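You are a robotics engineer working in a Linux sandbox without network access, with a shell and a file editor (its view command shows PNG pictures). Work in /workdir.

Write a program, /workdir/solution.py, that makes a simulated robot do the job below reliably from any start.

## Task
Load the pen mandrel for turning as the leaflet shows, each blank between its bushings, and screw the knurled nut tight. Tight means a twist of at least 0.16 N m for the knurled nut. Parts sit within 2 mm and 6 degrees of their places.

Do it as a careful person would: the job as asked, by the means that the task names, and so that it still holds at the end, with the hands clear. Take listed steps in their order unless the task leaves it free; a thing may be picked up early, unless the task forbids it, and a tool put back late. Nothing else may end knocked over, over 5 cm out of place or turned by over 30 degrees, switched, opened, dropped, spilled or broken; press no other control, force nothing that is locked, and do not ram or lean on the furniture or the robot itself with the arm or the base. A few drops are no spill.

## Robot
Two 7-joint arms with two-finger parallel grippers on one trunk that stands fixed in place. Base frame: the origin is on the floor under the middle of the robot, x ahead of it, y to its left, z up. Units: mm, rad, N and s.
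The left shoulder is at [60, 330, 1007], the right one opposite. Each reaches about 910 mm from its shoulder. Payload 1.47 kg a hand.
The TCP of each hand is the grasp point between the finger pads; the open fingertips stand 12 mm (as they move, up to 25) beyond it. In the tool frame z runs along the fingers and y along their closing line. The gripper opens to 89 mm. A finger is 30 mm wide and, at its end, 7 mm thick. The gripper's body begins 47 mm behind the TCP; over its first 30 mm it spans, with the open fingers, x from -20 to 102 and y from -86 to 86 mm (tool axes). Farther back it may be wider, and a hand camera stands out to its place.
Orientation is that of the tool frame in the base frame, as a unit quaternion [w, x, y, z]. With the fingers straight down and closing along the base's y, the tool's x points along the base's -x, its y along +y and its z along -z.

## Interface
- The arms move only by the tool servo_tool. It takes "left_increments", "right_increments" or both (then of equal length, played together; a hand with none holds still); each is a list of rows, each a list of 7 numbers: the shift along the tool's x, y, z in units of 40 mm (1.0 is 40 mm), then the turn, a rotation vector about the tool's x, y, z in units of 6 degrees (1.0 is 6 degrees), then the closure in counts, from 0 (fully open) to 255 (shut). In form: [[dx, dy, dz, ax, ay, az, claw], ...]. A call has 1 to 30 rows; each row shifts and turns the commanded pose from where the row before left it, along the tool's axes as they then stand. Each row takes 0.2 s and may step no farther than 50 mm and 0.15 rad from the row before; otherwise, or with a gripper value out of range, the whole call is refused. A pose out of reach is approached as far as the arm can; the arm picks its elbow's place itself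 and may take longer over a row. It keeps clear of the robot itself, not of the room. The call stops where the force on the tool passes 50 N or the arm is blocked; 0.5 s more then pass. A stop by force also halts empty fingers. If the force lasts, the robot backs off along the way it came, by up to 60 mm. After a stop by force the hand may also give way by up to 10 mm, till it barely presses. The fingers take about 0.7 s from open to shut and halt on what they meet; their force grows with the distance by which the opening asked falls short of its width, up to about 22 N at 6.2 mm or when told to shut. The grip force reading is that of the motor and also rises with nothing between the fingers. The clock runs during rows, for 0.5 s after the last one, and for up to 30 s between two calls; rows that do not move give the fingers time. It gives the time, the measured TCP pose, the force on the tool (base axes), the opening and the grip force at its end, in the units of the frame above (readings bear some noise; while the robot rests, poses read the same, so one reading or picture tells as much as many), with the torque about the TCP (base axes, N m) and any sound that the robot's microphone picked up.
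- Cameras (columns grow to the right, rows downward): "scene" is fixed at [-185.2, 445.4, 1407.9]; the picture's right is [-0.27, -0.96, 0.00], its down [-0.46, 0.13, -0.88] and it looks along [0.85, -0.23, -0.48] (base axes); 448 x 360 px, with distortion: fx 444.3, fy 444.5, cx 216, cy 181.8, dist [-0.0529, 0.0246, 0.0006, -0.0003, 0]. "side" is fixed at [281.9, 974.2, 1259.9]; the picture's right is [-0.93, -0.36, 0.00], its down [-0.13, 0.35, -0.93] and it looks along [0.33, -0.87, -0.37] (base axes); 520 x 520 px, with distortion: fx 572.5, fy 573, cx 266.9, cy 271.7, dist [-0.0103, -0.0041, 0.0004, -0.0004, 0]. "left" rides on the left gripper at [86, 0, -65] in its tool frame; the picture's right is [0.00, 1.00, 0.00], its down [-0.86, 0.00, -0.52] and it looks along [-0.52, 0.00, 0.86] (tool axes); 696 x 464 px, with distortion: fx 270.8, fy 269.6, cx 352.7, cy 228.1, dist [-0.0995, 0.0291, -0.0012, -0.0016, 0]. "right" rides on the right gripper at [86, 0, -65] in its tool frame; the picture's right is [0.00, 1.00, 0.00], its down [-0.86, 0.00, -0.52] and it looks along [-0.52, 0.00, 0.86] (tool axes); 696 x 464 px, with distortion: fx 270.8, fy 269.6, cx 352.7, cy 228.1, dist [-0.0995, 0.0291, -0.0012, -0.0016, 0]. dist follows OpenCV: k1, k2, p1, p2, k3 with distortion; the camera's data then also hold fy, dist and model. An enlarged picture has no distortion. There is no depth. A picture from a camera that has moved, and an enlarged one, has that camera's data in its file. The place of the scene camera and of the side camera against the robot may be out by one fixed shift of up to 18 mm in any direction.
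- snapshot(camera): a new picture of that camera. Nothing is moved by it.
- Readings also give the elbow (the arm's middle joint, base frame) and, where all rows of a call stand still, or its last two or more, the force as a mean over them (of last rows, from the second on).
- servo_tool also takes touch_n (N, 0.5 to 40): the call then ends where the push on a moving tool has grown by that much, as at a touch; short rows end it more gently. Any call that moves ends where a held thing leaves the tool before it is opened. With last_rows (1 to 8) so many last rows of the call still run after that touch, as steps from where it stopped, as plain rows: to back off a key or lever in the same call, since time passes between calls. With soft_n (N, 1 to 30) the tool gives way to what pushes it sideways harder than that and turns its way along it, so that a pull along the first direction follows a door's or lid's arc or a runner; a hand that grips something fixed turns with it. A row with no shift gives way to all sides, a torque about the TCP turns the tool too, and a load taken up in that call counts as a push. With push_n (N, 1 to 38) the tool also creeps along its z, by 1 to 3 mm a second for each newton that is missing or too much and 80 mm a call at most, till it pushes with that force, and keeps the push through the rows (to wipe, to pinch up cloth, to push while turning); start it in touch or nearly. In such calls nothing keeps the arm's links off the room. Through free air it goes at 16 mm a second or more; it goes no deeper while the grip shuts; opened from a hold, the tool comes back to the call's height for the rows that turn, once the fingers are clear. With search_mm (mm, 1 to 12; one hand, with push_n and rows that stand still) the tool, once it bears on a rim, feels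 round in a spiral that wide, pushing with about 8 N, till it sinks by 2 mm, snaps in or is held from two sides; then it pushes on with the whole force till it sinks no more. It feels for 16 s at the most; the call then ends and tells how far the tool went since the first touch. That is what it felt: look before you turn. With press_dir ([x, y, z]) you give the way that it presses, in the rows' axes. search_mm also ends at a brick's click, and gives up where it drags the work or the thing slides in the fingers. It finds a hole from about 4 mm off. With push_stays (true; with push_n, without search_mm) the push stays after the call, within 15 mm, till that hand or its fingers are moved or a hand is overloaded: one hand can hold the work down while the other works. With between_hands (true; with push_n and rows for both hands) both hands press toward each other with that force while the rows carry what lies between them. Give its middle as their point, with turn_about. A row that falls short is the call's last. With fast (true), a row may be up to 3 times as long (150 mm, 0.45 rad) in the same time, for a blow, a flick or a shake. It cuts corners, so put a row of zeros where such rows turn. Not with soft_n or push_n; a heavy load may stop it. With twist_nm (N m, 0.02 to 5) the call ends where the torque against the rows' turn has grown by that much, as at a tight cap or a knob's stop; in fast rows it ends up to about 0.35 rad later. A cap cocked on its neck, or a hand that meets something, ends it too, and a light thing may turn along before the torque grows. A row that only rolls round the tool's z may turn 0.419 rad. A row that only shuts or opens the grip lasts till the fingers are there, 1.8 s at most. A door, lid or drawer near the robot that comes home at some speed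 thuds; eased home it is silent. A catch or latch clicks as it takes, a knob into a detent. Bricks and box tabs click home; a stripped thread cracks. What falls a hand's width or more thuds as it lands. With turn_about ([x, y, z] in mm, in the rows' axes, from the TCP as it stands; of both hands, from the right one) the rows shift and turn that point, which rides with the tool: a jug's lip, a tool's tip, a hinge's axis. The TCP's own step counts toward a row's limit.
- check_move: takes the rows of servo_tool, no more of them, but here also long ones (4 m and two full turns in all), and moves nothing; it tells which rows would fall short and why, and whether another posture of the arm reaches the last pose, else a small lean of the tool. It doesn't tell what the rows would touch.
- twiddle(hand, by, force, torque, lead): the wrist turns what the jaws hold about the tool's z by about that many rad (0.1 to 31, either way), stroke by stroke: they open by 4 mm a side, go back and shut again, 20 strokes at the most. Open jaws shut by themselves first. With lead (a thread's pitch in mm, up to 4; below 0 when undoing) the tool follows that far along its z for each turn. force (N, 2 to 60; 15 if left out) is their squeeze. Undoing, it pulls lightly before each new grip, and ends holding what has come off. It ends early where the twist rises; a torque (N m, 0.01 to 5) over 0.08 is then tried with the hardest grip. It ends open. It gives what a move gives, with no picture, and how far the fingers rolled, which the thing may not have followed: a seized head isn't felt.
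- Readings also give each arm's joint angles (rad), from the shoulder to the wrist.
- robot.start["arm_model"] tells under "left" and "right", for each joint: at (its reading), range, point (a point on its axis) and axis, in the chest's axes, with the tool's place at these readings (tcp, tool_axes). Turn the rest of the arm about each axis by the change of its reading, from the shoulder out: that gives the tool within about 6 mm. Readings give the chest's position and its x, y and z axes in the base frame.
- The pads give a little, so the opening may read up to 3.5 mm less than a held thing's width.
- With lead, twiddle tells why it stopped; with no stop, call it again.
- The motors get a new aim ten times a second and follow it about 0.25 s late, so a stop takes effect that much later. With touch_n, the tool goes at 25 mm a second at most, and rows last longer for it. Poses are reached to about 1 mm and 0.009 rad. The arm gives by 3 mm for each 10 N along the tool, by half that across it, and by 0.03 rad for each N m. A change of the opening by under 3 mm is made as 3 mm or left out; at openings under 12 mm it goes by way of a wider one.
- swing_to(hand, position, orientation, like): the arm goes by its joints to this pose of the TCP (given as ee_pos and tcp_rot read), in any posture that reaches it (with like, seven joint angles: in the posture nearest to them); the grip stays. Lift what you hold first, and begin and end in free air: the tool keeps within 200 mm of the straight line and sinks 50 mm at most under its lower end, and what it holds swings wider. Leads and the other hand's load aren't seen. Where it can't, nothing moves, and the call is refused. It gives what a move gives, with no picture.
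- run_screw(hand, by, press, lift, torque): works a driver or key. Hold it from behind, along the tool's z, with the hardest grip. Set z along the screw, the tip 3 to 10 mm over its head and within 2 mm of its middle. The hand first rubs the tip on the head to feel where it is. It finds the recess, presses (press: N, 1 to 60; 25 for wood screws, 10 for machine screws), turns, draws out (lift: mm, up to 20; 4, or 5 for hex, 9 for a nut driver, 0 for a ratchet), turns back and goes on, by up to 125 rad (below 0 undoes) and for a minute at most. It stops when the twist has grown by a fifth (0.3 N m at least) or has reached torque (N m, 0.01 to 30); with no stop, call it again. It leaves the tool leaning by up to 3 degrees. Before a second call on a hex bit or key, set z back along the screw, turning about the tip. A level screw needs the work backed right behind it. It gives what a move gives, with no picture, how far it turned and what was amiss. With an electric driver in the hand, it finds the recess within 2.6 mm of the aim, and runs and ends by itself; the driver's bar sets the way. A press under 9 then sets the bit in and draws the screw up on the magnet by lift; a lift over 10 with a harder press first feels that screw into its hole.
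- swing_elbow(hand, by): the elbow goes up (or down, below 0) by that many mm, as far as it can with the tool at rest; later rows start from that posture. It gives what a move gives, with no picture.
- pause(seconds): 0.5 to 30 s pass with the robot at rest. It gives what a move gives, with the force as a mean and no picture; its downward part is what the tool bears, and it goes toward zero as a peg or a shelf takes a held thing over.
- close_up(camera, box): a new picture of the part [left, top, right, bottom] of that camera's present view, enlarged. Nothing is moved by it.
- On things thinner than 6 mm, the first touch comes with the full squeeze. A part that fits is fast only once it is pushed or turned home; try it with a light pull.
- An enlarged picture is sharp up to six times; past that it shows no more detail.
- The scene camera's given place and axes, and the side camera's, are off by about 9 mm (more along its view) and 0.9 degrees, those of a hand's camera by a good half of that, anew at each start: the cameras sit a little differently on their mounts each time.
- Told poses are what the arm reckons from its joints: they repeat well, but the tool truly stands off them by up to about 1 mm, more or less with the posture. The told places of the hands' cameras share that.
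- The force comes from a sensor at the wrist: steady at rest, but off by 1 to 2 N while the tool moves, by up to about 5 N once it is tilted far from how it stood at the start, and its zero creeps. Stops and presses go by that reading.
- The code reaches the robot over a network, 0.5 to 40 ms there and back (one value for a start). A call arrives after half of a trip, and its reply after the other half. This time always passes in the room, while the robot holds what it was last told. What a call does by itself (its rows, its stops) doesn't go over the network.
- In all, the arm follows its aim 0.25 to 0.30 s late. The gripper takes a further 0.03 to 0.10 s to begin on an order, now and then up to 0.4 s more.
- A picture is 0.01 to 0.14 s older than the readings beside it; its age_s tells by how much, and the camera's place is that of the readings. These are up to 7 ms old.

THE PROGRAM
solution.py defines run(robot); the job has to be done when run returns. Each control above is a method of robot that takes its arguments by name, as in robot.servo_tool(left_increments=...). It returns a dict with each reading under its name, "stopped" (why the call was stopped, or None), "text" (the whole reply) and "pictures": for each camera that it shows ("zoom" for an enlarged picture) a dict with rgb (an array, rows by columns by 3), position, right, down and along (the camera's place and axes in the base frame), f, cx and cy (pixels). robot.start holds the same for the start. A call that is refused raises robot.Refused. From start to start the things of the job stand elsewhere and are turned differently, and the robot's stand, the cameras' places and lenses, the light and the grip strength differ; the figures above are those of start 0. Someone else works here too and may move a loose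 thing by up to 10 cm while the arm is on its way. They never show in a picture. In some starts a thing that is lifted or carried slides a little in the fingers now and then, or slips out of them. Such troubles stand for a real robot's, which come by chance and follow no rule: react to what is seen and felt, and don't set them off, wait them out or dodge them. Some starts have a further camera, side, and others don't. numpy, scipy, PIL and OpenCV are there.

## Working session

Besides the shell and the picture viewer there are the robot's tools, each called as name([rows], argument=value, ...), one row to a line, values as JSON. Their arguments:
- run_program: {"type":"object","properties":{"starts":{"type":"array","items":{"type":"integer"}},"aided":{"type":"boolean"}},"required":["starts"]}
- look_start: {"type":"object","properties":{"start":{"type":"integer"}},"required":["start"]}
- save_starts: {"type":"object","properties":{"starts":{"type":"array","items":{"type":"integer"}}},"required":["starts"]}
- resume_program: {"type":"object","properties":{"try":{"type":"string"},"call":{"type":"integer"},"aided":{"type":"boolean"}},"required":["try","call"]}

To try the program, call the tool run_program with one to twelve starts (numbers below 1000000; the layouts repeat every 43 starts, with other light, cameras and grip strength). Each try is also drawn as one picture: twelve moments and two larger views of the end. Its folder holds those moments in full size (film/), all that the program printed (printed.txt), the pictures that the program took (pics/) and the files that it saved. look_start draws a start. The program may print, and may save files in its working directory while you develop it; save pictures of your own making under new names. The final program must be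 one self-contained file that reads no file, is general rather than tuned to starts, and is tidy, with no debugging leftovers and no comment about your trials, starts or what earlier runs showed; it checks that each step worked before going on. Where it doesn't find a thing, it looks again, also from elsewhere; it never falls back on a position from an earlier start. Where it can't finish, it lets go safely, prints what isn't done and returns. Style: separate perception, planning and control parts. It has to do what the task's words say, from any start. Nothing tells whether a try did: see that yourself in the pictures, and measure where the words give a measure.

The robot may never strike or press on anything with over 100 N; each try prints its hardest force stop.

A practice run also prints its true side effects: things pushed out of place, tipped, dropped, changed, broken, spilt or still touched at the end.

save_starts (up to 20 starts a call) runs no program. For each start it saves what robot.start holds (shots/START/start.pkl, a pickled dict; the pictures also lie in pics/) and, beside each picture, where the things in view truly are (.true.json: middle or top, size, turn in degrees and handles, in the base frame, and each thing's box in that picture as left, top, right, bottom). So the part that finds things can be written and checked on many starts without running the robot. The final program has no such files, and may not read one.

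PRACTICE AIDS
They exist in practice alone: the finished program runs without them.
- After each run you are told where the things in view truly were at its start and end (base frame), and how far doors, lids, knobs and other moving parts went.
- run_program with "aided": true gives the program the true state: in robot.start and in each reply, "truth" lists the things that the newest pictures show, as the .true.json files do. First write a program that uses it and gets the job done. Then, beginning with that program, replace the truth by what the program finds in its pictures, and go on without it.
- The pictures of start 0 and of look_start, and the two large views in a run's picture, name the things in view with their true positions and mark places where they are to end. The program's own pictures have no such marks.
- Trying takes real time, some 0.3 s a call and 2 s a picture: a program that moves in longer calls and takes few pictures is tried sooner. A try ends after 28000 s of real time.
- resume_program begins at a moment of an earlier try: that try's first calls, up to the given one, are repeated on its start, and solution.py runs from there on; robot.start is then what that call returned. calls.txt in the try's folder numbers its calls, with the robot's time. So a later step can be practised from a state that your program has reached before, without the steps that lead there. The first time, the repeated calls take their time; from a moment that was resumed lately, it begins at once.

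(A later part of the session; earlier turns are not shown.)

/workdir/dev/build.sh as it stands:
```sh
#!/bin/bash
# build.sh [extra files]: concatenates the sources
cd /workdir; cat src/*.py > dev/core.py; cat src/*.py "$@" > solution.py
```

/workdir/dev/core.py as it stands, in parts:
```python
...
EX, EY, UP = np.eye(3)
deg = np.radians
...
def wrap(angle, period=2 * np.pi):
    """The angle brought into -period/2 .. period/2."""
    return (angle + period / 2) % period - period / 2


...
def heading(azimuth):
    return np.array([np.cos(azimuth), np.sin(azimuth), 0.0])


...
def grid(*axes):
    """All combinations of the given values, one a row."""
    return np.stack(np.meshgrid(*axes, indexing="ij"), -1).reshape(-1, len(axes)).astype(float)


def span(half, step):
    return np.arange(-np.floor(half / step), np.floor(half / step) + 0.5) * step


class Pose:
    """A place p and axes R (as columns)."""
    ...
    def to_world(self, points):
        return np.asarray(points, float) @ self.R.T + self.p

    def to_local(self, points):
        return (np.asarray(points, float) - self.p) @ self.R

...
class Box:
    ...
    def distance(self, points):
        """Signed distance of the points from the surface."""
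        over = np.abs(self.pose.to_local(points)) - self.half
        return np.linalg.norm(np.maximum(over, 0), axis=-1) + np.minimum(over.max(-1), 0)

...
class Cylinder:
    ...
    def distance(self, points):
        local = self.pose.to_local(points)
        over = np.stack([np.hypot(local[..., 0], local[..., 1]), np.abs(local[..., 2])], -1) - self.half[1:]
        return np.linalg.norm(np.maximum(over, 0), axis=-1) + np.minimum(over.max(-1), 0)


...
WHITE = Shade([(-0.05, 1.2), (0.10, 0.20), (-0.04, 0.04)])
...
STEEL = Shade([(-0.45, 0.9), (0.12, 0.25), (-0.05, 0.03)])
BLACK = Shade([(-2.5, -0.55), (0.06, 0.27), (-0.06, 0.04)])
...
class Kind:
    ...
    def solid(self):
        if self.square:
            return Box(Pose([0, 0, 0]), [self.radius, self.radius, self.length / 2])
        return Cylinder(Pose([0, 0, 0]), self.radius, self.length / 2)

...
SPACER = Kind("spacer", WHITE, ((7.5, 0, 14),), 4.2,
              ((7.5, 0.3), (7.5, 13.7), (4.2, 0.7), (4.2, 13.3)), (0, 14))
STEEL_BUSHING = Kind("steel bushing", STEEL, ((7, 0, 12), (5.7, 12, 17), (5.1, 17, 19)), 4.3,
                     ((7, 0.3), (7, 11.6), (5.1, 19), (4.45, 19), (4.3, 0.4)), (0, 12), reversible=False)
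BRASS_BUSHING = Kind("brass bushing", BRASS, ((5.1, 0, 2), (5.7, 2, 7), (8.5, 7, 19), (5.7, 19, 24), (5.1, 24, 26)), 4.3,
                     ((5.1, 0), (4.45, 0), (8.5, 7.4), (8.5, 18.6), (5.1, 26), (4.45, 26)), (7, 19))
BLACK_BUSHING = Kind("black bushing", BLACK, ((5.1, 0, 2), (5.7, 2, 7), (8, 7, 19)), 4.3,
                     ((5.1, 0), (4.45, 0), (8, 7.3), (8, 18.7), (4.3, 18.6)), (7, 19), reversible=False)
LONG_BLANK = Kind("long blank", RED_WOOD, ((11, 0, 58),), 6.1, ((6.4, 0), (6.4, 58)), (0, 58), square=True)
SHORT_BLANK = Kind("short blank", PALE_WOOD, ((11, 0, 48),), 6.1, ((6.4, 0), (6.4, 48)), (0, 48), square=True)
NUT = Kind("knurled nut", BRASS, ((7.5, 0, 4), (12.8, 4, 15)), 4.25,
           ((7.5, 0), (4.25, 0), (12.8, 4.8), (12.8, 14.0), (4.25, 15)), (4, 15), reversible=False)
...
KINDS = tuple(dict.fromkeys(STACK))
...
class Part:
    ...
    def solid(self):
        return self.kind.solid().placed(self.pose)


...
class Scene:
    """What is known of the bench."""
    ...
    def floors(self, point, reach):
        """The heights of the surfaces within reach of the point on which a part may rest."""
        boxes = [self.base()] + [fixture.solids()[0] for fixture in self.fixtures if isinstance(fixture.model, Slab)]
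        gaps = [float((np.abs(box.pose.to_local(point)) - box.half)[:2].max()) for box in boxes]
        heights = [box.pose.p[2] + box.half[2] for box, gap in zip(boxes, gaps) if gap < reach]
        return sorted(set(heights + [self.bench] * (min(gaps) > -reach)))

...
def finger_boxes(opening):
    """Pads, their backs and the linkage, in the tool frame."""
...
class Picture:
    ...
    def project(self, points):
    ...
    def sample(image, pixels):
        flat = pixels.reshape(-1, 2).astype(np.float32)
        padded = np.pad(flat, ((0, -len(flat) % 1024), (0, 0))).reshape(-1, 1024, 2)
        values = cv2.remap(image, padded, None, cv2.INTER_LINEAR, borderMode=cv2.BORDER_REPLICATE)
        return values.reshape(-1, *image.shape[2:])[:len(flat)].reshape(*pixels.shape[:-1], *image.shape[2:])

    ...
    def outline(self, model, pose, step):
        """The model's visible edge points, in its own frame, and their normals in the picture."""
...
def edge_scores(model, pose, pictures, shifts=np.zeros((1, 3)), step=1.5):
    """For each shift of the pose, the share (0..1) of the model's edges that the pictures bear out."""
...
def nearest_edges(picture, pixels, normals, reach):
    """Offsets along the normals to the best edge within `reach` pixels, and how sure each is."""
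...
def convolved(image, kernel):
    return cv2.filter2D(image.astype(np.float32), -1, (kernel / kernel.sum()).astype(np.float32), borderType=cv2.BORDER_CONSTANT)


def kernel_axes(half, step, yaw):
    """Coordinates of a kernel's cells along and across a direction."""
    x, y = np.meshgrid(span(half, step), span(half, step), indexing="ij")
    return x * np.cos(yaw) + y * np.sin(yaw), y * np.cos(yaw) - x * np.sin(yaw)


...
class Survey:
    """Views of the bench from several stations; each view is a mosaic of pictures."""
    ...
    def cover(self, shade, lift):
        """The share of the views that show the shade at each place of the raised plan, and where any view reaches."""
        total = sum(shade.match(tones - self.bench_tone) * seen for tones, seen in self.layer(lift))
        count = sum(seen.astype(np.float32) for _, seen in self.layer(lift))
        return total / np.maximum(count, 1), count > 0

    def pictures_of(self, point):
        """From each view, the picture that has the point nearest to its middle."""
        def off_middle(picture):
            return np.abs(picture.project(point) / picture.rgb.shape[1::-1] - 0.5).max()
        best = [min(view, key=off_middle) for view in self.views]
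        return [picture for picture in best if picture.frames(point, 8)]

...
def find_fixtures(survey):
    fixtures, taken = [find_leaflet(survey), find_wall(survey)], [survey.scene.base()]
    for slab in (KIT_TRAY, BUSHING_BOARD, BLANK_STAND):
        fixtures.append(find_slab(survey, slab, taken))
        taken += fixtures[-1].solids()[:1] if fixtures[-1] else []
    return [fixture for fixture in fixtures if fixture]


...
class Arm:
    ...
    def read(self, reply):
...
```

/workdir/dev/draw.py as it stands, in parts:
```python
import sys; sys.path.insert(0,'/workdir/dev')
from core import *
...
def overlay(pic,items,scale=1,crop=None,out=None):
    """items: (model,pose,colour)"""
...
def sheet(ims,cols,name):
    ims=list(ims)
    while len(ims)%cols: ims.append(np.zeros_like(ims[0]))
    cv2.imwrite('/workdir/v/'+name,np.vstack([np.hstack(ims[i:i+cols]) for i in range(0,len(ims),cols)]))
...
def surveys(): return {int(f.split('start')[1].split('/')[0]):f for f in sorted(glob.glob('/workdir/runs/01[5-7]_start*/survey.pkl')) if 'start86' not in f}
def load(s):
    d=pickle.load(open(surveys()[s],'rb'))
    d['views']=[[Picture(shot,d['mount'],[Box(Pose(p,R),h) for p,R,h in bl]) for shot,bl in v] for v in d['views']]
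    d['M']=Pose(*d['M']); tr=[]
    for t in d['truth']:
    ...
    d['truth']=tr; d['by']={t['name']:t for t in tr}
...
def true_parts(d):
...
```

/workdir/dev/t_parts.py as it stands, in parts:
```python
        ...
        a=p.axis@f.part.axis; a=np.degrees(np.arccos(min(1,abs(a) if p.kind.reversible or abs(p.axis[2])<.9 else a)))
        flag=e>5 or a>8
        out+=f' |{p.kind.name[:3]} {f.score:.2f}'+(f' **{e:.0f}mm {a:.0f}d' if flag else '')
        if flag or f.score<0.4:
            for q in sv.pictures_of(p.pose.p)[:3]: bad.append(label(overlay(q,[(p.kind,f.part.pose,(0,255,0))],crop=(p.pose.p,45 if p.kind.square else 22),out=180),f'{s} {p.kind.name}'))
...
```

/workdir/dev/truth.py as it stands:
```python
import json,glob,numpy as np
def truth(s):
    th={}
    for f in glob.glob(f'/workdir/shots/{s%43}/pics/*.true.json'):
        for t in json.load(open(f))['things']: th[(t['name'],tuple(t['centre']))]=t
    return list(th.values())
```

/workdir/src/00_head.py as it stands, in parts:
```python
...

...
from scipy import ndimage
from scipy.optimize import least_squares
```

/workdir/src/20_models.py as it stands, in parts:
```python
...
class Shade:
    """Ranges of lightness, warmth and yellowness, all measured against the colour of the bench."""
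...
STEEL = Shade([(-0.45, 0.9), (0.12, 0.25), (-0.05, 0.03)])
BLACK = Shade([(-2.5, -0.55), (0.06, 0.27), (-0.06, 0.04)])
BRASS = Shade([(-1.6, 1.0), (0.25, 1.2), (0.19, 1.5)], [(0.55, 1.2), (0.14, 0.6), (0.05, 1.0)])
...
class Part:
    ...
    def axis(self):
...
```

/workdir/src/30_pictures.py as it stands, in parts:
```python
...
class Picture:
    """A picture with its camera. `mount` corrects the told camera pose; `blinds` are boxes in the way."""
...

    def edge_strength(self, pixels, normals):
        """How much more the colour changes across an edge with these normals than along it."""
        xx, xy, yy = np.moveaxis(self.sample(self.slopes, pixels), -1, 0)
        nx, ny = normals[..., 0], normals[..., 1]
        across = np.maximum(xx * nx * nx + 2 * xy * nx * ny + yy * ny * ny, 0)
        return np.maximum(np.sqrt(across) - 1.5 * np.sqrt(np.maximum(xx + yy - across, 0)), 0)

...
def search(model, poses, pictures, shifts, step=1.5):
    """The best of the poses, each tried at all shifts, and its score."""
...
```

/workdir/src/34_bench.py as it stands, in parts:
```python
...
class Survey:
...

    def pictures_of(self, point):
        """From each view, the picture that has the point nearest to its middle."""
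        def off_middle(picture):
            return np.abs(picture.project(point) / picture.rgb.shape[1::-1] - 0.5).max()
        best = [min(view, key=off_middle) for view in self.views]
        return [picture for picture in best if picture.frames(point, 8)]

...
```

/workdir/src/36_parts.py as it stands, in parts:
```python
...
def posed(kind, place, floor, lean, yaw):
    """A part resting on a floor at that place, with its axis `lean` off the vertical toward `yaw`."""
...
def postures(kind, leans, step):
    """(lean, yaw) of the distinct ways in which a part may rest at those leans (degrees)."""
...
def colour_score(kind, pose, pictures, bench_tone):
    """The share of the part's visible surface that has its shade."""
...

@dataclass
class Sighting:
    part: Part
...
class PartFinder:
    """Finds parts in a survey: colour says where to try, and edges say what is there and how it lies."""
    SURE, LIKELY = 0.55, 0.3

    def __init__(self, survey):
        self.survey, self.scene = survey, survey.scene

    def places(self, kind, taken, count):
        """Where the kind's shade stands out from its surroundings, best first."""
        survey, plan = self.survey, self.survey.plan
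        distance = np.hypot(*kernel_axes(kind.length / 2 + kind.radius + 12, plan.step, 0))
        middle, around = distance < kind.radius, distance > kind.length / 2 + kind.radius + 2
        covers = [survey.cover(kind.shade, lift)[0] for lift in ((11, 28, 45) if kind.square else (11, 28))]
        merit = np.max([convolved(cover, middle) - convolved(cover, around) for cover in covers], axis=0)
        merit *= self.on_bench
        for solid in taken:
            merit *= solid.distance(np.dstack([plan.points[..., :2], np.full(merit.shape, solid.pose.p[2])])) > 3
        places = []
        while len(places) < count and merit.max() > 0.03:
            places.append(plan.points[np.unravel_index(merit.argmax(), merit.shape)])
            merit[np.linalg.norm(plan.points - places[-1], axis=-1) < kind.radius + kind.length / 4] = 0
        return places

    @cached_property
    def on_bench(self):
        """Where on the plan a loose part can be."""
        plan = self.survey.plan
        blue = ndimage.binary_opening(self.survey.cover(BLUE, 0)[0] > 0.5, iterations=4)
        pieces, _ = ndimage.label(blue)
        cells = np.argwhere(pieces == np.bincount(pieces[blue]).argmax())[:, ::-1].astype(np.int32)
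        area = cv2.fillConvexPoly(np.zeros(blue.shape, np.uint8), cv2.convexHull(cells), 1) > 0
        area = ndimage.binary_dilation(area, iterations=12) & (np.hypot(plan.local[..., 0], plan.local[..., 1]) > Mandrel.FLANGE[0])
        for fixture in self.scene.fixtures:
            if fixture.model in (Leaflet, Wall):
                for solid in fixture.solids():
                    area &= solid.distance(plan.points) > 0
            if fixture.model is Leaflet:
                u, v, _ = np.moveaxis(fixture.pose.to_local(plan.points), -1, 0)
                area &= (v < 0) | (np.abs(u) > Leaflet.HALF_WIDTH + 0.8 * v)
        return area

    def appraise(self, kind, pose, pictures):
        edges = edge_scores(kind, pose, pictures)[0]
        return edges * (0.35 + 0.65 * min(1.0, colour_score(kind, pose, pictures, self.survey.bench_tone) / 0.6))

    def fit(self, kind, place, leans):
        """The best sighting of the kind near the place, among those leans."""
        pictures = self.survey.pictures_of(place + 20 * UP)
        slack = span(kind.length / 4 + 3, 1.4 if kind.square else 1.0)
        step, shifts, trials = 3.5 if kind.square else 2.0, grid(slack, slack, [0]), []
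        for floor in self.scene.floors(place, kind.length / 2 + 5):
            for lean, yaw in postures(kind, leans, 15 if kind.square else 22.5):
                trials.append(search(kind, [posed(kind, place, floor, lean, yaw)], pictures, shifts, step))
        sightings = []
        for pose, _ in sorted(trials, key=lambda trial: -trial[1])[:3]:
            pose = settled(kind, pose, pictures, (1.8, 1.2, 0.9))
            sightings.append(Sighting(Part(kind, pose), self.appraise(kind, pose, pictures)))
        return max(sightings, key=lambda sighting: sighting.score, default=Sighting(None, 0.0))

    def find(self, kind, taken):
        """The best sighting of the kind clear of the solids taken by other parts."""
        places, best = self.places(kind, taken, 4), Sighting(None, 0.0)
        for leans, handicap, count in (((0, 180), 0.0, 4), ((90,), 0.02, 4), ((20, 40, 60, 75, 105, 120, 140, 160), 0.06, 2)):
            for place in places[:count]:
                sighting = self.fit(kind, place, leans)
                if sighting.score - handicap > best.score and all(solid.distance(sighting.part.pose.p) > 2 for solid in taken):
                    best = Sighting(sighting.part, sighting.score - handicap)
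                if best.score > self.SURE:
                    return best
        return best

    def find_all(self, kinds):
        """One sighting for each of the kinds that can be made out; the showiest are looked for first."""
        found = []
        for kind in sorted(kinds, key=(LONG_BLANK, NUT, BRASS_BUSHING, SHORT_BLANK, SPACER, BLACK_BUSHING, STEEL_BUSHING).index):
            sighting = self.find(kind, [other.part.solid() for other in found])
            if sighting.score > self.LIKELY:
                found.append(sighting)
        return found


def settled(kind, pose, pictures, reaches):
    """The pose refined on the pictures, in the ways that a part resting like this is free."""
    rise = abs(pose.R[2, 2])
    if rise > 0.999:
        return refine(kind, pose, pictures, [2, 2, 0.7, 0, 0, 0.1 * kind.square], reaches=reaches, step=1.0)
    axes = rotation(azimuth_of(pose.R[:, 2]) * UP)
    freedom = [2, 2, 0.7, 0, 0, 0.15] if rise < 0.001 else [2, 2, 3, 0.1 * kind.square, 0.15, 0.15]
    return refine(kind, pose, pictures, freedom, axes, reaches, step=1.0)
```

```bash
cd /workdir && sed -i 's/area &= solid.distance(plan.points) > 0$/area \&= solid.distance(plan.points) > (16 if fixture.model is Wall else 0)/' src/36_parts.py && bash dev/build.sh && cat > /tmp/a.py <<'E'
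import sys; sys.path.insert(0,'/workdir/dev')
from draw import *
ims=[]
for s in (89,106,107,94,122,128):
    d=load(s); sc=Scene(d['M']); sv=Survey(d['views'],sc); sc.fixtures=find_fixtures(sv); pf=PartFinder(sv)
    im=np.dstack([sv.cover(WHITE,11)[0],sv.cover(STEEL,28)[0],sv.cover(BLACK,28)[0]]); im[~pf.on_bench]*=.3
    im=np.ascontiguousarray((im*255).astype(np.uint8).transpose(1,0,2)[::-1])
    for k,c in ((STEEL_BUSHING,(0,255,255)),(BLACK_BUSHING,(255,0,255))):
        for i,p in enumerate(pf.places(k,[],8)):
            u,v,_=d['M'].to_local(p); cv2.putText(im,str(i),(int(u/2+290)+4,int(140-v/2)-4),0,.35,c)
    ims.append(im[30:250,100:510])
sheet([cv2.resize(i,None,fx=1.35,fy=1.35) for i in ims],3,'a.png')
E
python /tmp/a.py
```

```text
(no output)
```

View /workdir/v/a.png

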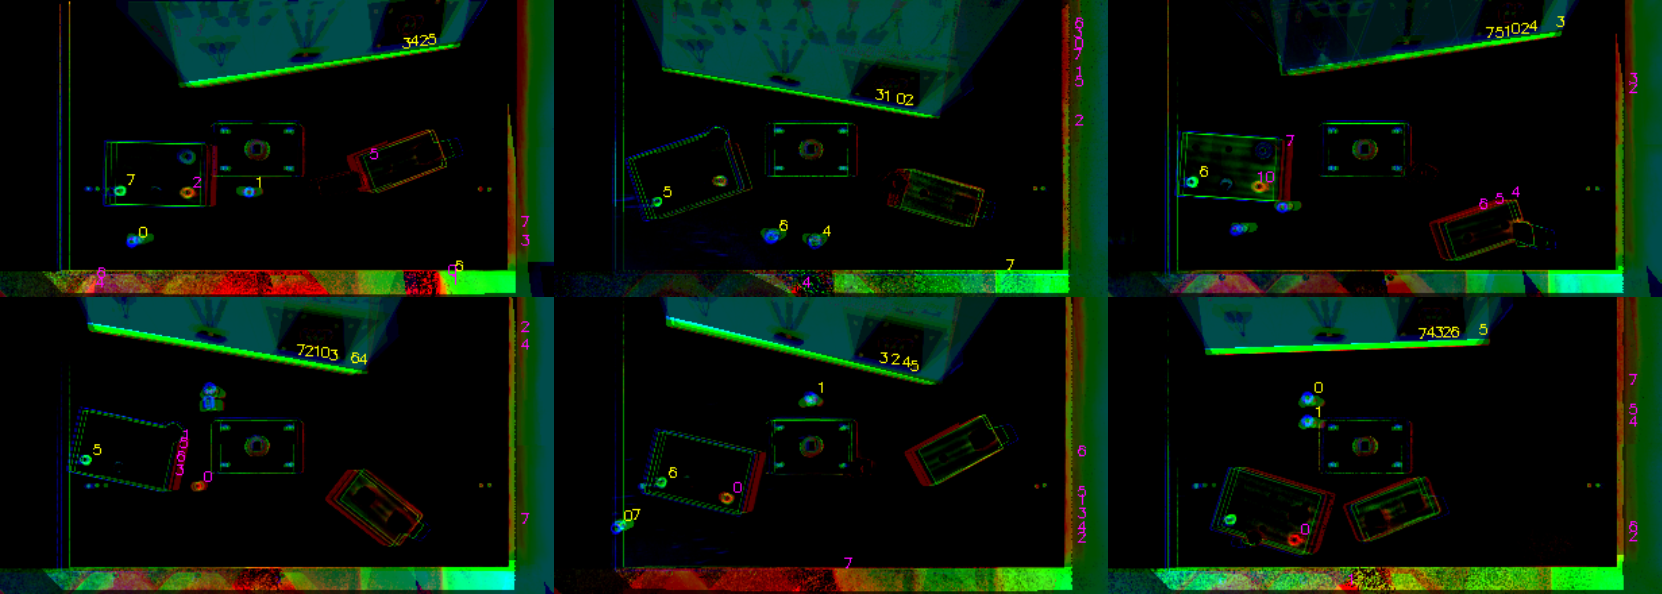

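```bash
cd /workdir && python - <<'E'
p='/workdir/src/36_parts.py'; s=open(p).read()
a=s.index("        distance = np.hypot(*kernel_axes"); b=s.index("        merit *= self.on_bench")
s=s[:a]+'''        lifts = (11, 28, 45) if kind.square else (11, 28)
        merit = np.max([blobs(survey.cover(kind.shade, lift)[0], kind.radius / plan.step, (kind.length / 2 + kind.radius + 6) / plan.step)
                        for lift in lifts], axis=0)
'''+s[b:]
s=s.replace('''@dataclass
class Sighting:''','''def blobs(image, radius, distance):
    """How much a disc outshines the discs at that distance on both sides of it, whichever way; lines give nothing."""
    disc = convolved(image, np.hypot(*kernel_axes(radius, 1, 0)) <= radius)
    beside = [ndimage.shift(disc, distance * heading(way)[:2], order=0) for way in deg(np.arange(0, 360, 22.5))]
    return disc - np.minimum(beside[:8], beside[8:]).max(0)


@dataclass
class Sighting:''')
s=s.replace("area = ndimage.binary_dilation(area, iterations=12) & (","area = ndimage.binary_dilation(area, np.ones((25, 1))) & (")
s=s.replace("self.places(kind, taken, 4), Sighting","self.places(kind, taken, 6), Sighting").replace("(((0, 180), 0.0, 4), ((90,), 0.02, 4)","(((0, 180), 0.0, 6), ((90,), 0.02, 6)")
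open(p,'w').write(s)
E
bash dev/build.sh; python dev/t_parts.py
```

```text
87  5.2s |lon 0.74 |knu 0.82 |bra 0.82 |sho 0.75 |spa 0.75 |spa 0.81 |bla 0.65 **1mm 90d |ste 0.73
89  6.2s |lon 0.79 **1mm 48d |knu 0.79 |bra 0.81 |sho 0.83 |spa 0.79 |spa 0.81 |bla 0.65 **1mm 180d |ste 0.75
100  4.4s |lon 0.83 |knu 0.82 |bra 0.62 |sho 0.77 |spa 0.76 |spa 0.73 |bla 0.61 **1mm 180d |ste 0.77
101  4.7s |lon 0.71 |knu 0.83 |bra 0.72 |sho 0.71 |spa 0.77 |spa 0.75 |bla 0.61 |ste 0.72
104  4.4s |lon 0.78 |knu 0.82 |bra 0.82 |sho 0.73 |spa 0.83 |spa 0.80 |bla 0.62 |ste 0.76
108  8.1s |lon 0.74 |knu 0.76 |bra 0.76 **5mm 0d |sho 0.76 |spa 0.81 |spa 0.84 **6mm 0d |bla 0.46 **4mm 180d |ste 0.53 **5mm 0d
109  4.1s |lon 0.72 |knu 0.82 |bra 0.80 |sho 0.79 |spa 0.80 |spa 0.79 |bla 0.65 **0mm 180d |ste 0.71
129  6.5s |lon 0.59 **12mm 89d |knu 0.86 |bra 0.81 |sho 0.77 |spa 0.77 |spa 0.76 |bla 0.57 **1mm 180d |ste 0.78
90  4.2s |lon 0.76 |knu 0.83 |bra 0.79 |sho 0.79 |spa 0.79 |spa 0.79 |bla 0.72 **2mm 180d |ste 0.73
91  4.3s |lon 0.82 |knu 0.83 |bra 0.75 |sho 0.78 |spa 0.79 |spa 0.75 |bla 0.73 |ste 0.78
92  4.4s |lon 0.82 |knu 0.84 |bra 0.78 |sho 0.77 |spa 0.78 |spa 0.80 |bla 0.65 **1mm 180d |ste 0.75
94  4.9s |lon 0.72 |knu 0.83 |bra 0.82 |sho 0.77 |spa 0.75 |spa 0.65 **1mm 89d |bla 0.66 **1mm 180d |ste 0.76
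97  7.2s |lon 0.79 **1mm 90d |knu 0.82 |bra 0.84 |sho 0.73 |spa 0.78 |spa 0.78 |bla 0.68 |ste 0.77
98  6.0s |lon 0.79 **1mm 74d |knu 0.85 |bra 0.81 |sho 0.76 |spa 0.76 |spa 0.84 |bla 0.70 **1mm 180d |ste 0.71
106 11.5s |lon 0.78 |knu 0.82 |bra 0.37 **75mm 90d |sho 0.81 |spa 0.84 |spa 0.86 |bla 0.42 |ste 0.68
107  4.5s |lon 0.83 |knu 0.82 |bra 0.83 |sho 0.79 |spa 0.80 |spa 0.82 |bla 0.73 **1mm 180d |ste 0.75
113  9.0s |lon 0.72 |knu 0.80 |bra 0.80 |sho 0.71 |spa 0.76 |spa 0.79 |bla 0.52 **2mm 180d |ste 0.75
117  4.7s |lon 0.78 |knu 0.82 |bra 0.83 |sho 0.84 |spa 0.81 |spa 0.81 |bla 0.62 **0mm 180d |ste 0.73
122  7.5s |lon 0.70 |knu 0.75 |bra 0.70 |sho 0.65 |spa 0.61 |spa 0.82 |bla 0.52 **1mm 180d |ste 0.64
123  6.3s |lon 0.80 **1mm 22d |knu 0.85 |bra 0.82 |sho 0.77 |spa 0.79 |spa 0.78 |bla 0.56 **1mm 180d |ste 0.71
124 12.0s |lon 0.80 **1mm 90d |knu 0.81 |bra 0.82 |sho 0.83 |spa 0.82 |spa 0.85 |bla 0.34 **118mm 90d |ste 0.74
125  4.6s |lon 0.68 |knu 0.80 |bra 0.79 |sho 0.67 |spa 0.75 |spa 0.77 |bla 0.69 |ste 0.67
126  7.0s |lon 0.79 |knu 0.84 |bra 0.83 |sho 0.78 |spa 0.79 |spa 0.78 |bla 0.55 **0mm 180d |ste 0.74
127  4.7s |lon 0.76 |knu 0.80 |bra 0.78 |sho 0.76 |spa 0.74 |spa 0.71 |bla 0.71 **1mm 180d |ste 0.70
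128  5.1s |lon 0.75 |knu 0.85 |bra 0.77 |sho 0.66 |spa 0.78 |spa 0.76 |bla 0.66 **1mm 180d |ste 0.68
130  5.4s |lon 0.77 |knu 0.84 |bra 0.80 |sho 0.76 |spa 0.70 |spa 0.82 |bla 0.67 **1mm 87d |ste 0.74
```

View /workdir/v/a.png

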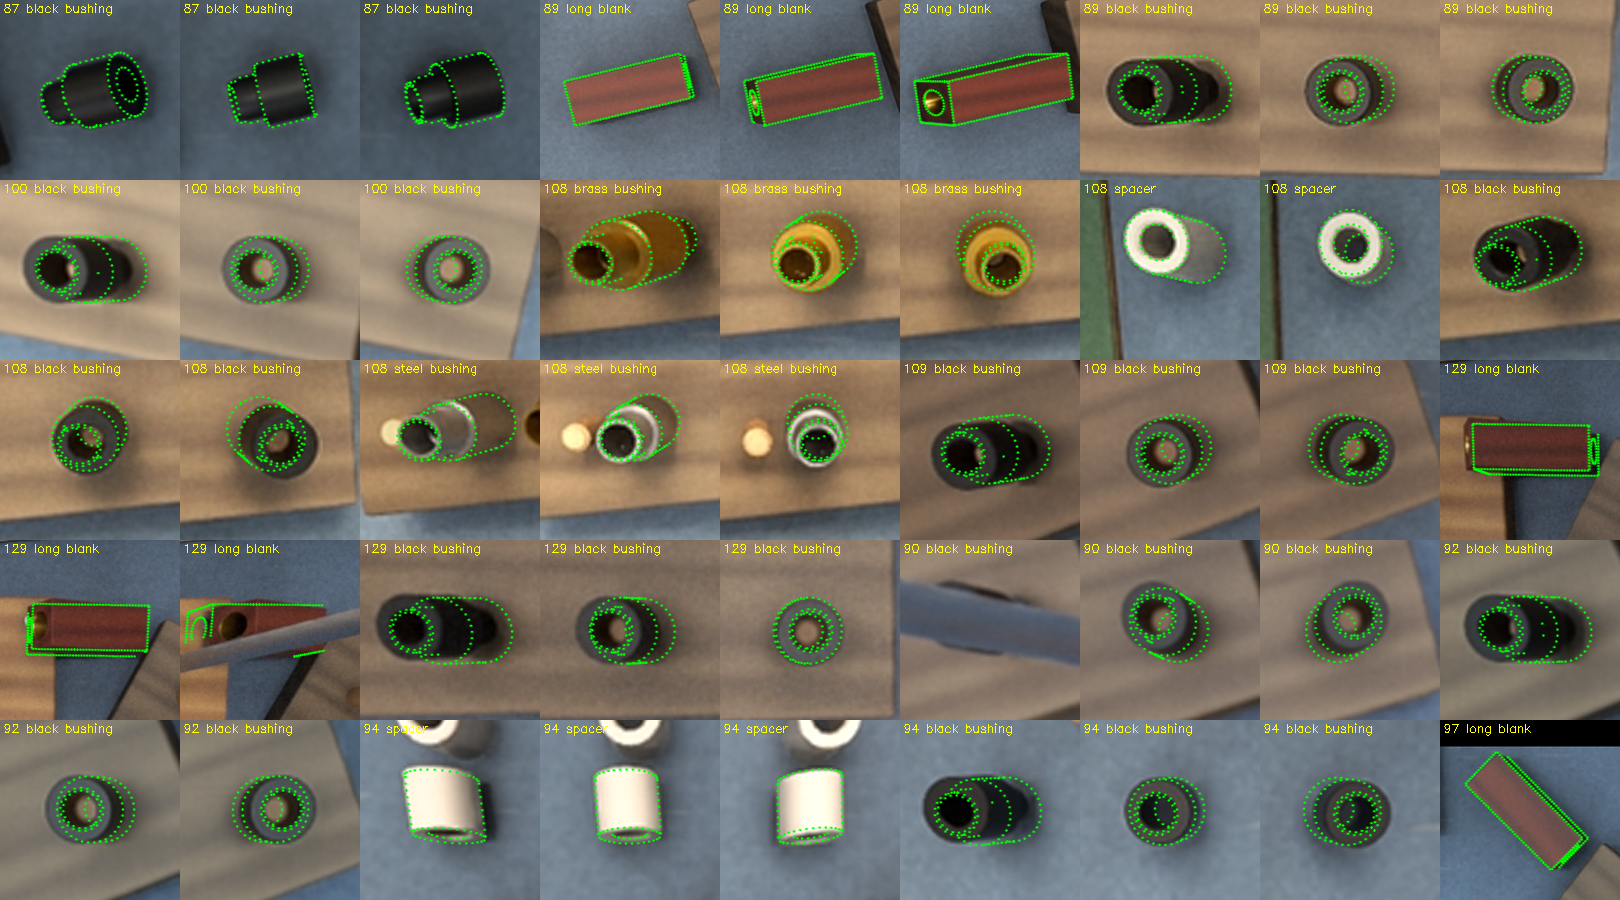

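```bash
cd /workdir && python - <<'E'
p='/workdir/src/36_parts.py'; s=open(p).read()
s=s.replace('''def blobs(image''','''def outline_score(kind, pose, pictures):
    """From 0 to 1: the share of the model's edges that lie right on edges in the pictures, times
    the share of the pictures' edges on and about the part that the model accounts for."""
    hits, explained, strengths = [], 0.0, 1e-6
    for picture in pictures:
        scale = picture.scale(pose.p)
        local, normals = picture.outline(kind, pose, 0.5)
        if len(local) < 20:
            continue
        pixels, play = picture.project(pose.to_world(local)), 0.7 + 0.2 * scale
        offsets, sureness = nearest_edges(picture, pixels, normals, 3 * play)
        hits.append(sureness * np.exp(-0.5 * (offsets / play) ** 2))
        corner = np.floor(pixels.min(0) - 3 * scale - 2).astype(int)
        size = np.ceil(pixels.max(0) + 3 * scale + 2).astype(int) - corner
        drawn = np.full(size[::-1], 255, np.uint8)
        drawn[tuple(np.rint(pixels - corner).astype(int).T[::-1])] = 0
        hull = cv2.convexHull(np.rint(pixels - corner).astype(np.int32))
        about = cv2.distanceTransform(cv2.fillConvexPoly(np.full_like(drawn, 255), hull, 0), cv2.DIST_L2, 3) < 3 * scale
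        gaps = cv2.distanceTransform(drawn, cv2.DIST_L2, 3)[about]
        xx, _, yy = picture.sample(picture.slopes, np.argwhere(about)[:, ::-1] + corner).T
        weights = np.clip(np.sqrt(xx + yy) - 2, 0, 6)
        explained += (weights * np.exp(-0.5 * (gaps / (play + 0.8)) ** 2)).sum()
        strengths += weights.sum()
    return float(np.concatenate(hits).mean() * explained / strengths) if hits else 0.0


def blobs(image''')
s=s.replace("edges = edge_scores(kind, pose, pictures)[0]\n","edges = outline_score(kind, pose, pictures)\n")
open(p,'w').write(s)
p='/workdir/src/20_models.py'; s=open(p).read()
s=s.replace("BLACK = Shade([(-2.5, -0.55), (0.06, 0.27), (-0.06, 0.04)])","BLACK = Shade([(-2.5, -0.6), (0.06, 0.27), (-0.06, 0.04)], [(-0.6, -0.25), (0.08, 0.19), (-0.05, 0.03)])")
open(p,'w').write(s)
E
cat > dev/t_disc.py <<'E'
import sys,time; sys.path.insert(0,'/workdir/dev')
from draw import *
R={}
for s in ([int(a) for a in sys.argv[1:]] or surveys()):
    d=load(s); sc=Scene(d['M']); sv=Survey(d['views'],sc); sc.fixtures=find_fixtures(sv); pf=PartFinder(sv)
    for p in true_parts(d):
        place=np.r_[p.pose.p[:2],sc.bench]+[1,1,0]
        v=[pf.fit(p.kind,place,l) for l in ((0,),(180,),(90,),(20,40,60,75,105,120,140,160))]
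        tilt=round(np.degrees(np.arccos(abs(p.axis[2]))))
        b=max(v,key=lambda x:x.score)
        R.setdefault((p.kind.name,tilt),[]).append([x.score for x in v]+[colour_score(p.kind,b.part.pose,sv.pictures_of(p.pose.p),sv.bench_tone)])
for k,v in sorted(R.items()):
    v=np.array(v); print(k,len(v),'min',v.min(0),'med',np.median(v,0),'max',v.max(0),'margin',(v[:,:1]-v[:,1:4]).min(0))
E
bash dev/build.sh; time python dev/t_disc.py 87 89 100 108 129 94 97 106 113 122 124 126 125
```

```text
('black bushing', 0) 12 min [0.21 0.19 0.09 0.18 0.21] med [0.36 0.26 0.12 0.28 0.42] max [0.47 0.32 0.17 0.36 0.56] margin [-0.01  0.12  0.01]
('black bushing', 90) 1 min [0.17 0.22 0.33 0.23 0.65] med [0.17 0.22 0.33 0.23 0.65] max [0.17 0.22 0.33 0.23 0.65] margin [-0.05 -0.16 -0.07]
('brass bushing', 0) 13 min [0.3  0.   0.09 0.24 0.4 ] med [0.38 0.   0.12 0.3  0.78] max [0.41 0.   0.15 0.35 0.92] margin [0.3  0.18 0.03]
('knurled nut', 0) 13 min [0.27 0.18 0.12 0.29 0.67] med [0.37 0.22 0.13 0.36 0.82] max [0.45 0.28 0.19 0.4  0.91] margin [ 0.08  0.13 -0.09]
('long blank', 0) 9 min [0.28 0.   0.04 0.12 0.67] med [0.41 0.   0.06 0.15 0.91] max [0.48 0.   0.08 0.23 0.96] margin [0.28 0.21 0.1 ]
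('long blank', 63) 1 min [0.08 0.   0.18 0.32 0.89] med [0.08 0.   0.18 0.32 0.89] max [0.08 0.   0.18 0.32 0.89] margin [ 0.08 -0.09 -0.23]
('long blank', 90) 3 min [0.07 0.   0.48 0.24 0.82] med [0.09 0.   0.49 0.27 0.86] max [0.1  0.   0.54 0.31 0.87] margin [ 0.07 -0.45 -0.24]
('short blank', 0) 13 min [0.32 0.   0.04 0.18 0.69] med [0.44 0.   0.07 0.23 0.94] max [0.55 0.   0.13 0.34 0.98] margin [0.32 0.24 0.07]
('spacer', 0) 25 min [0.3  0.   0.15 0.35 0.56] med [0.49 0.   0.18 0.42 0.73] max [0.61 0.   0.23 0.6  0.97] margin [ 0.3   0.15 -0.09]
('spacer', 90) 1 min [0.16 0.   0.35 0.38 0.77] med [0.16 0.   0.35 0.38 0.77] max [0.16 0.   0.35 0.38 0.77] margin [ 0.16 -0.19 -0.22]
('steel bushing', 0) 13 min [0.27 0.18 0.1  0.26 0.5 ] med [0.42 0.29 0.13 0.32 0.72] max [0.45 0.39 0.19 0.44 0.9 ] margin [ 0.03  0.16 -0.02]
real	3m3.621s
user	2m57.832s
sys	0m1.102s
```

```bash
cd /workdir && python - <<'E'
p='/workdir/src/36_parts.py'; s=open(p).read()
a=s.index("def outline_score"); b=s.index("def blobs")
s=s[:a]+'''def outline_score(kind, pose, pictures):
    """From 0 to 1: the share of the model's edges that lie right on edges in the pictures, times
    the share of the pictures' edges on and about the part that the model accounts for."""
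    hits, explained = [], []
    for picture in pictures:
        scale = picture.scale(pose.p)
        local, normals = picture.outline(kind, pose, min(0.5, 1 / scale))
        if len(local) < 20:
            continue
        pixels, play = picture.project(pose.to_world(local)), 0.7 + 0.3 * scale
        offsets, sureness = nearest_edges(picture, pixels, normals, 3 * play)
        hits.append(sureness * np.exp(-0.5 * (offsets / play) ** 2))
        ridges, weights = picture.ridges
        hull = cv2.convexHull(pixels.astype(np.float32))[:, 0]
        near = ((ridges > hull.min(0) - 2.5 * scale) & (ridges < hull.max(0) + 2.5 * scale)).all(1)
        gaps = KDTree(pixels).query(ridges[near])[0]
        about = (gaps < 2.5 * scale) | np.array([cv2.pointPolygonTest(hull, ridge, False) > 0 for ridge in ridges[near].tolist()], bool)
        explained.append(np.stack([weights[near] * np.exp(-0.5 * (gaps / (play + 0.4)) ** 2), weights[near]], 1)[about])
    if not hits:
        return 0.0
    part, whole = np.concatenate(explained).sum(0)
    return float(np.concatenate(hits).mean() * part / max(whole, 1e-6))


'''+s[b:]
open(p,'w').write(s)
p='/workdir/src/30_pictures.py'; s=open(p).read()
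s=s.replace('''    def edge_strength(self''','''    @cached_property
    def ridges(self):
        """The pixels on the crests of edges, and a weight for each."""
        xx, xy, yy = np.moveaxis(self.slopes, -1, 0)
        strength, angle = np.sqrt(xx + yy), 0.5 * np.arctan2(2 * xy, xx - yy)
        pixels = np.argwhere(strength > 2.0)[:, ::-1]
        here, across = (image[pixels[:, 1], pixels[:, 0]] for image in (strength, angle))
        across = np.stack([np.cos(across), np.sin(across)], 1)
        crest = (here >= self.sample(strength, pixels + across)) & (here >= self.sample(strength, pixels - across))
        return pixels[crest].astype(float), np.minimum(here[crest] - 2.0, 6.0)

    def edge_strength(self''')
open(p,'w').write(s)
p='/workdir/src/00_head.py'; s=open(p).read()
s=s.replace("import least_squares\n","import least_squares\nfrom scipy.spatial import KDTree\n")
open(p,'w').write(s)
E
cat > /tmp/a.py <<'E'
import sys; sys.path.insert(0,'/workdir/dev')
from draw import *
D=pickle.load(open(glob.glob('/workdir/runs/012*/dump.pkl')[0],'rb'))
K={k.name:k for k in KINDS}; ims=[]
for d in D:
    if d['tag']!='look': continue
    T=Pose(d['p'],d['R']); pic=Picture(d['shot'],d['mount'],[Box(T@b.pose,b.half+1.5) for b in finger_boxes(d['opening'])])
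    k0=K[d['kind']]; floor=d['pp'][2]-k0.length/2-1; out=f"{k0.name} {pic.scale(d['pp']):.1f}px:"
    for k in KINDS:
        if k.square!=k0.square: continue
        for lean in (0,180) if not k.reversible else (0,):
            pose,sc=search(k,[posed(k,d['pp'],floor,deg(lean),Pose([0,0,0],d['pR']).yaw)],[pic],grid(span(4,.3),span(4,.3),[0]))
            pose=settled(k,pose,[pic],(1.2,.8,.5)); out+=f" | {k.name[:3]}{'^v'[lean>0]} {outline_score(k,pose,[pic]):.2f}/{edge_scores(k,pose,[pic])[0]:.2f}"
            if k is k0 and lean==0: ims.append(overlay(pic,[(k,pose,(0,255,0))],crop=(pose.p,40 if k.square else 20),out=200))
    print(out)
sheet(ims,8,'a.png')
E
bash dev/build.sh; python /tmp/a.py;  time python dev/t_disc.py 87 89 108 129 94 106 122
```

```text
spacer 6.3px: | spa^ 0.73/0.91 | ste^ 0.36/0.56 | stev 0.45/0.75 | bra^ 0.22/0.42 | bla^ 0.33/0.59 | blav 0.49/0.62 | knu^ 0.10/0.28 | knuv 0.33/0.42
steel bushing 6.2px: | spa^ 0.21/0.56 | ste^ 0.49/0.76 | stev 0.26/0.62 | bra^ 0.21/0.43 | bla^ 0.15/0.44 | blav 0.28/0.52 | knu^ 0.05/0.21 | knuv 0.10/0.26
long blank 8.1px: | lon^ 0.60/0.72 | sho^ 0.60/0.71
brass bushing 5.8px: | spa^ 0.23/0.70 | ste^ 0.35/0.71 | stev 0.31/0.76 | bra^ 0.62/0.90 | bla^ 0.38/0.87 | blav 0.36/0.74 | knu^ 0.05/0.30 | knuv 0.13/0.38
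short blank 5.3px: | lon^ 0.17/0.54 | sho^ 0.54/0.95
black bushing 5.9px: | spa^ 0.34/0.67 | ste^ 0.24/0.51 | stev 0.24/0.57 | bra^ 0.29/0.55 | bla^ 0.65/0.88 | blav 0.51/0.67 | knu^ 0.08/0.31 | knuv 0.20/0.35
spacer 6.2px: | spa^ 0.00/0.06 | ste^ 0.00/0.05 | stev 0.00/0.06 | bra^ 0.00/0.05 | bla^ 0.00/0.05 | blav 0.00/0.03 | knu^ 0.00/0.06 | knuv 0.00/0.05
knurled nut 6.8px: | spa^ 0.09/0.23 | ste^ 0.12/0.28 | stev 0.13/0.25 | bra^ 0.10/0.21 | bla^ 0.10/0.23 | blav 0.13/0.27 | knu^ 0.33/0.52 | knuv 0.13/0.28
('black bushing', 0) 6 min [0.22 0.21 0.09 0.2  0.21] med [0.37 0.25 0.12 0.3  0.35] max [0.48 0.32 0.16 0.37 0.44] margin [0.01 0.13 0.02]
('black bushing', 90) 1 min [0.17 0.22 0.36 0.24 0.65] med [0.17 0.22 0.36 0.24 0.65] max [0.17 0.22 0.36 0.24 0.65] margin [-0.05 -0.18 -0.07]
('brass bushing', 0) 7 min [0.33 0.   0.11 0.26 0.69] med [0.44 0.   0.13 0.32 0.83] max [0.47 0.   0.15 0.34 0.92] margin [0.33 0.22 0.04]
('knurled nut', 0) 7 min [0.33 0.2  0.14 0.34 0.76] med [0.46 0.25 0.15 0.37 0.86] max [0.52 0.29 0.21 0.5  0.91] margin [ 0.13  0.19 -0.02]
('long blank', 0) 5 min [0.33 0.   0.04 0.13 0.67] med [0.47 0.   0.06 0.15 0.93] max [0.52 0.   0.08 0.27 0.96] margin [0.33 0.26 0.11]
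('long blank', 63) 1 min [0.09 0.   0.19 0.37 0.89] med [0.09 0.   0.19 0.37 0.89] max [0.09 0.   0.19 0.37 0.89] margin [ 0.09 -0.1  -0.28]
('long blank', 90) 1 min [0.11 0.   0.57 0.31 0.86] med [0.11 0.   0.57 0.31 0.86] max [0.11 0.   0.57 0.31 0.86] margin [ 0.11 -0.46 -0.2 ]
('short blank', 0) 7 min [0.37 0.   0.06 0.2  0.81] med [0.5  0.   0.08 0.31 0.96] max [0.64 0.   0.14 0.39 0.98] margin [0.37 0.28 0.08]
('spacer', 0) 13 min [0.33 0.   0.15 0.43 0.6 ] med [0.56 0.   0.19 0.47 0.71] max [0.7  0.   0.23 0.68 0.97] margin [ 0.33  0.17 -0.11]
('spacer', 90) 1 min [0.17 0.   0.44 0.48 0.77] med [0.17 0.   0.44 0.48 0.77] max [0.17 0.   0.44 0.48 0.77] margin [ 0.17 -0.26 -0.3 ]
('steel bushing', 0) 7 min [0.29 0.2  0.1  0.28 0.5 ] med [0.44 0.28 0.14 0.33 0.72] max [0.5  0.4  0.19 0.47 0.85] margin [ 0.07  0.19 -0.02]
real	1m39.057s
user	1m36.425s
sys	0m1.113s
```

View /workdir/v/a.png

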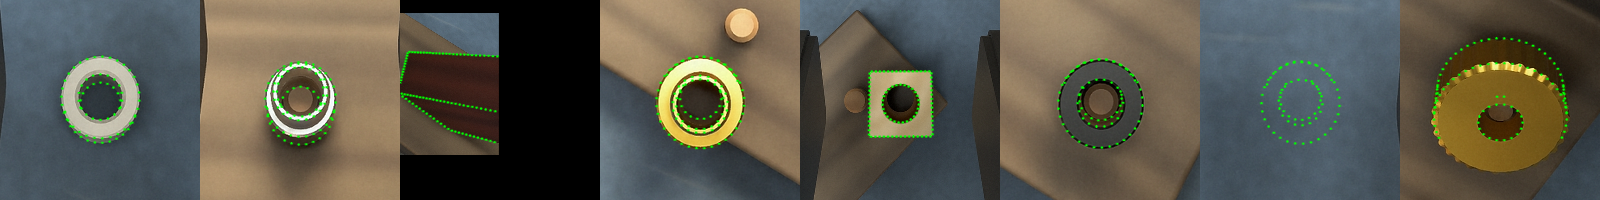

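```bash
cd /workdir && python - <<'E'
p='/workdir/src/36_parts.py'; s=open(p).read()
a=s.index("    def appraise(self"); b=s.index("def settled")
s=s[:a]+'''    def appraise(self, kind, pose, pictures):
        colour = colour_score(kind, pose, pictures, self.survey.bench_tone)
        return outline_score(kind, pose, pictures) * min(1.0, 0.3 + colour / 0.5)

    def fit(self, kind, place, leans, pictures):
        """The best sighting of the kind near the place, among those leans."""
        fineness = 1.0 if max((picture.scale(place) for picture in pictures), default=0) < 2.5 else 0.65
        slack = span(kind.length / 4 + 3, fineness * (1.4 if kind.square else 1.0))
        step, shifts, trials = 3.5 if kind.square else 2.0, grid(slack, slack, [0]), []
        for floor in self.scene.floors(place, kind.length / 2 + 5):
            for lean, yaw in postures(kind, leans, 15 if kind.square else 22.5):
                trials.append(search(kind, [posed(kind, place, floor, lean, yaw)], pictures, shifts, step))
        sightings = [Sighting(None, 0.0)]
        for guess, _ in sorted(trials, key=lambda trial: -trial[1])[:4]:
            pose = settled(kind, guess, pictures, fineness * np.array([1.8, 1.2, 0.9]))
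            if is_level(guess) or not is_level(pose, deg(9)):
                sightings.append(Sighting(Part(kind, pose), self.appraise(kind, pose, pictures)))
        return max(sightings, key=lambda sighting: sighting.score)

    def identify(self, kind, places, pictures_of, taken, enough):
        """The best sighting at any of the places; the usual ways to rest are tried first."""
        best = Sighting(None, 0.0)
        for leans, weight, count in self.POSTURES:
            for place in places[:count]:
                sighting = self.fit(kind, place, leans, pictures_of(place))
                if sighting.score * weight > best.score and all(solid.distance(sighting.part.pose.p) > 2 for solid in taken):
                    best = Sighting(sighting.part, sighting.score * weight)
                if best.score > enough:
                    return best
        return best

    def find_all(self, kinds):
        """A sighting for each of the kinds that can be made out; the showiest are looked for first."""
        found = []
        for kind in sorted(kinds, key=(LONG_BLANK, NUT, BRASS_BUSHING, SHORT_BLANK, SPACER, BLACK_BUSHING, STEEL_BUSHING).index):
            taken = [other.part.solid() for other in found]
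            sighting = self.identify(kind, self.places(kind, taken, 6), self.survey.pictures_of, taken, self.SURE)
            if sighting.score > self.LIKELY:
                found.append(sighting)
        return found


def is_level(pose, tolerance=0.01):
    """Whether the part stands or lies flat."""
    return abs(wrap(np.arccos(np.clip(pose.R[2, 2], -1, 1)), np.pi / 2)) < tolerance


'''+s[b:]
s=s.replace("    SURE, LIKELY = 0.55, 0.3\n","""    SURE, LIKELY = 0.36, 0.16
    # leans in degrees, how much a sighting of them counts, and at how many places they are tried
    POSTURES = (((0,), 1.0, 6), ((90,), 0.95, 6), ((180,), 0.85, 6), ((20, 40, 60, 75, 105, 120, 140, 160), 0.8, 2))
""")
open(p,'w').write(s)
p='/workdir/src/34_bench.py'; s=open(p).read()
s=s.replace('''    def pictures_of(self, point):
        """From each view, the picture that has the point nearest to its middle."""
''','''    def pictures_of(self, place):
        """From each view, the picture that has the place nearest to its middle."""
        point = place + 20 * UP

''')
open(p,'w').write(s)
E
sed -i 's/^        flag=e>5 or a>8/        if abs(p.axis[2])<.9: a=abs(np.degrees(np.arccos(abs(p.axis[2]))-np.arccos(abs(f.part.axis[2]))))\n        flag=e>6 or a>8/; s/f.score<0.4:/f.score<0.27:/; s/sv.pictures_of(p.pose.p)/sv.pictures_of(p.pose.p-20*UP)/' dev/t_parts.py; bash dev/build.sh; python dev/t_parts.py; python - <<'E'
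import sys; sys.path.insert(0,'/workdir/dev')
from truth import *
for s in range(43):
    o=[(t['name'],t['tilt']) for t in truth(s) if t['tilt']>3]
    if o: print(s,o)
E
```

```text
87  7.4s |lon 0.48 |knu 0.48 |bra 0.46 |sho 0.50 |spa 0.50 |spa 0.59 |bla 0.34 |ste 0.44
89  6.6s |lon 0.53 |knu 0.46 |bra 0.48 |sho 0.64 |spa 0.60 |spa 0.61 |bla 0.58 |ste 0.47
100  4.4s |lon 0.58 |knu 0.55 |bra 0.45 |sho 0.59 |spa 0.57 |spa 0.61 |bla 0.63 |ste 0.49
101  5.1s |lon 0.36 |knu 0.44 |bra 0.38 |sho 0.42 |spa 0.49 |spa 0.47 |bla 0.50 |ste 0.42
104  4.9s |lon 0.52 |knu 0.46 |bra 0.49 |sho 0.54 |spa 0.70 |spa 0.62 |bla 0.43 |ste 0.50
108 18.4s |lon 0.34 |knu 0.40 |bra 0.36 |sho 0.42 |spa 0.52 |spa 0.60 |bla 0.32 |ste 0.34
109  4.5s |lon 0.40 |knu 0.45 |bra 0.40 |sho 0.62 |spa 0.61 |spa 0.51 |bla 0.49 |ste 0.39
129 15.6s |lon 0.30 |knu 0.45 |bra 0.37 |sho 0.49 |spa 0.47 |spa 0.47 |bla 0.50 |ste 0.45
90  4.6s |lon 0.56 |knu 0.50 |bra 0.44 |sho 0.55 |spa 0.56 |spa 0.56 |bla 0.63 |ste 0.46
91  4.6s |lon 0.60 |knu 0.47 |bra 0.52 |sho 0.50 |spa 0.61 |spa 0.67 |bla 0.63 |ste 0.51
92  5.2s |lon 0.59 |knu 0.50 |bra 0.45 |sho 0.60 |spa 0.61 |spa 0.59 |bla 0.61 |ste 0.47
94  5.2s |lon 0.47 |knu 0.51 |bra 0.44 |sho 0.51 |spa 0.47 |spa 0.42 |bla 0.56 |ste 0.49
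97  7.4s |lon 0.56 |knu 0.46 |bra 0.45 |sho 0.55 |spa 0.55 |spa 0.55 |bla 0.57 |ste 0.45
98  7.6s |lon 0.59 |knu 0.54 |bra 0.43 |sho 0.53 |spa 0.59 |spa 0.57 |bla 0.55 |ste 0.43
106  9.4s |lon 0.52 |knu 0.47 |bra 0.17 **34mm 90d |sho 0.59 |spa 0.68 |spa 0.70 |bla 0.42 |ste 0.44
107  4.6s |lon 0.59 |knu 0.52 |bra 0.45 |sho 0.62 |spa 0.62 |spa 0.64 |bla 0.62 |ste 0.49
113 20.7s |lon 0.33 |knu 0.37 |bra 0.37 |sho 0.36 |spa 0.43 |spa 0.48 |bla 0.44 |ste 0.45
117  4.5s |lon 0.54 |knu 0.49 |bra 0.45 |sho 0.63 |spa 0.60 |spa 0.58 |bla 0.55 |ste 0.43
122 19.3s |lon 0.38 |knu 0.34 |bra 0.33 |sho 0.37 |spa 0.56 |spa 0.34 **5mm 15d |bla 0.30 |ste 0.34
123  7.5s |lon 0.59 |knu 0.54 |bra 0.49 |sho 0.51 |spa 0.63 |spa 0.56 |bla 0.60 |ste 0.44
124  7.6s |lon 0.57 |knu 0.48 |bra 0.46 |sho 0.64 |spa 0.58 |spa 0.65 |bla 0.47 |ste 0.42
125  4.9s |lon 0.45 |knu 0.46 |bra 0.41 |sho 0.40 |spa 0.55 |spa 0.56 |bla 0.55 |ste 0.42
126  4.4s |lon 0.57 |knu 0.47 |bra 0.49 |sho 0.56 |spa 0.55 |spa 0.56 |bla 0.57 |ste 0.43
127  4.5s |lon 0.41 |knu 0.43 |bra 0.40 |sho 0.48 |spa 0.43 |spa 0.44 |bla 0.52 |ste 0.41
128  8.7s |lon 0.46 |knu 0.45 |bra 0.32 |sho 0.39 |spa 0.51 |spa 0.52 |bla 0.46 |ste 0.38
130  8.9s |lon 0.42 |knu 0.48 |bra 0.45 |sho 0.46 |spa 0.47 |spa 0.58 |bla 0.34 |ste 0.45
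0 [('long pen blank', 63), ('spacer', 180)]
1 [('black bushing', 90)]
3 [('long pen blank', 90)]
4 [('spacer', 180)]
8 [('spacer', 90)]
11 [('long pen blank', 90)]
12 [('long pen blank', 90)]
37 [('long pen blank', 90)]
38 [('long pen blank', 90)]
```

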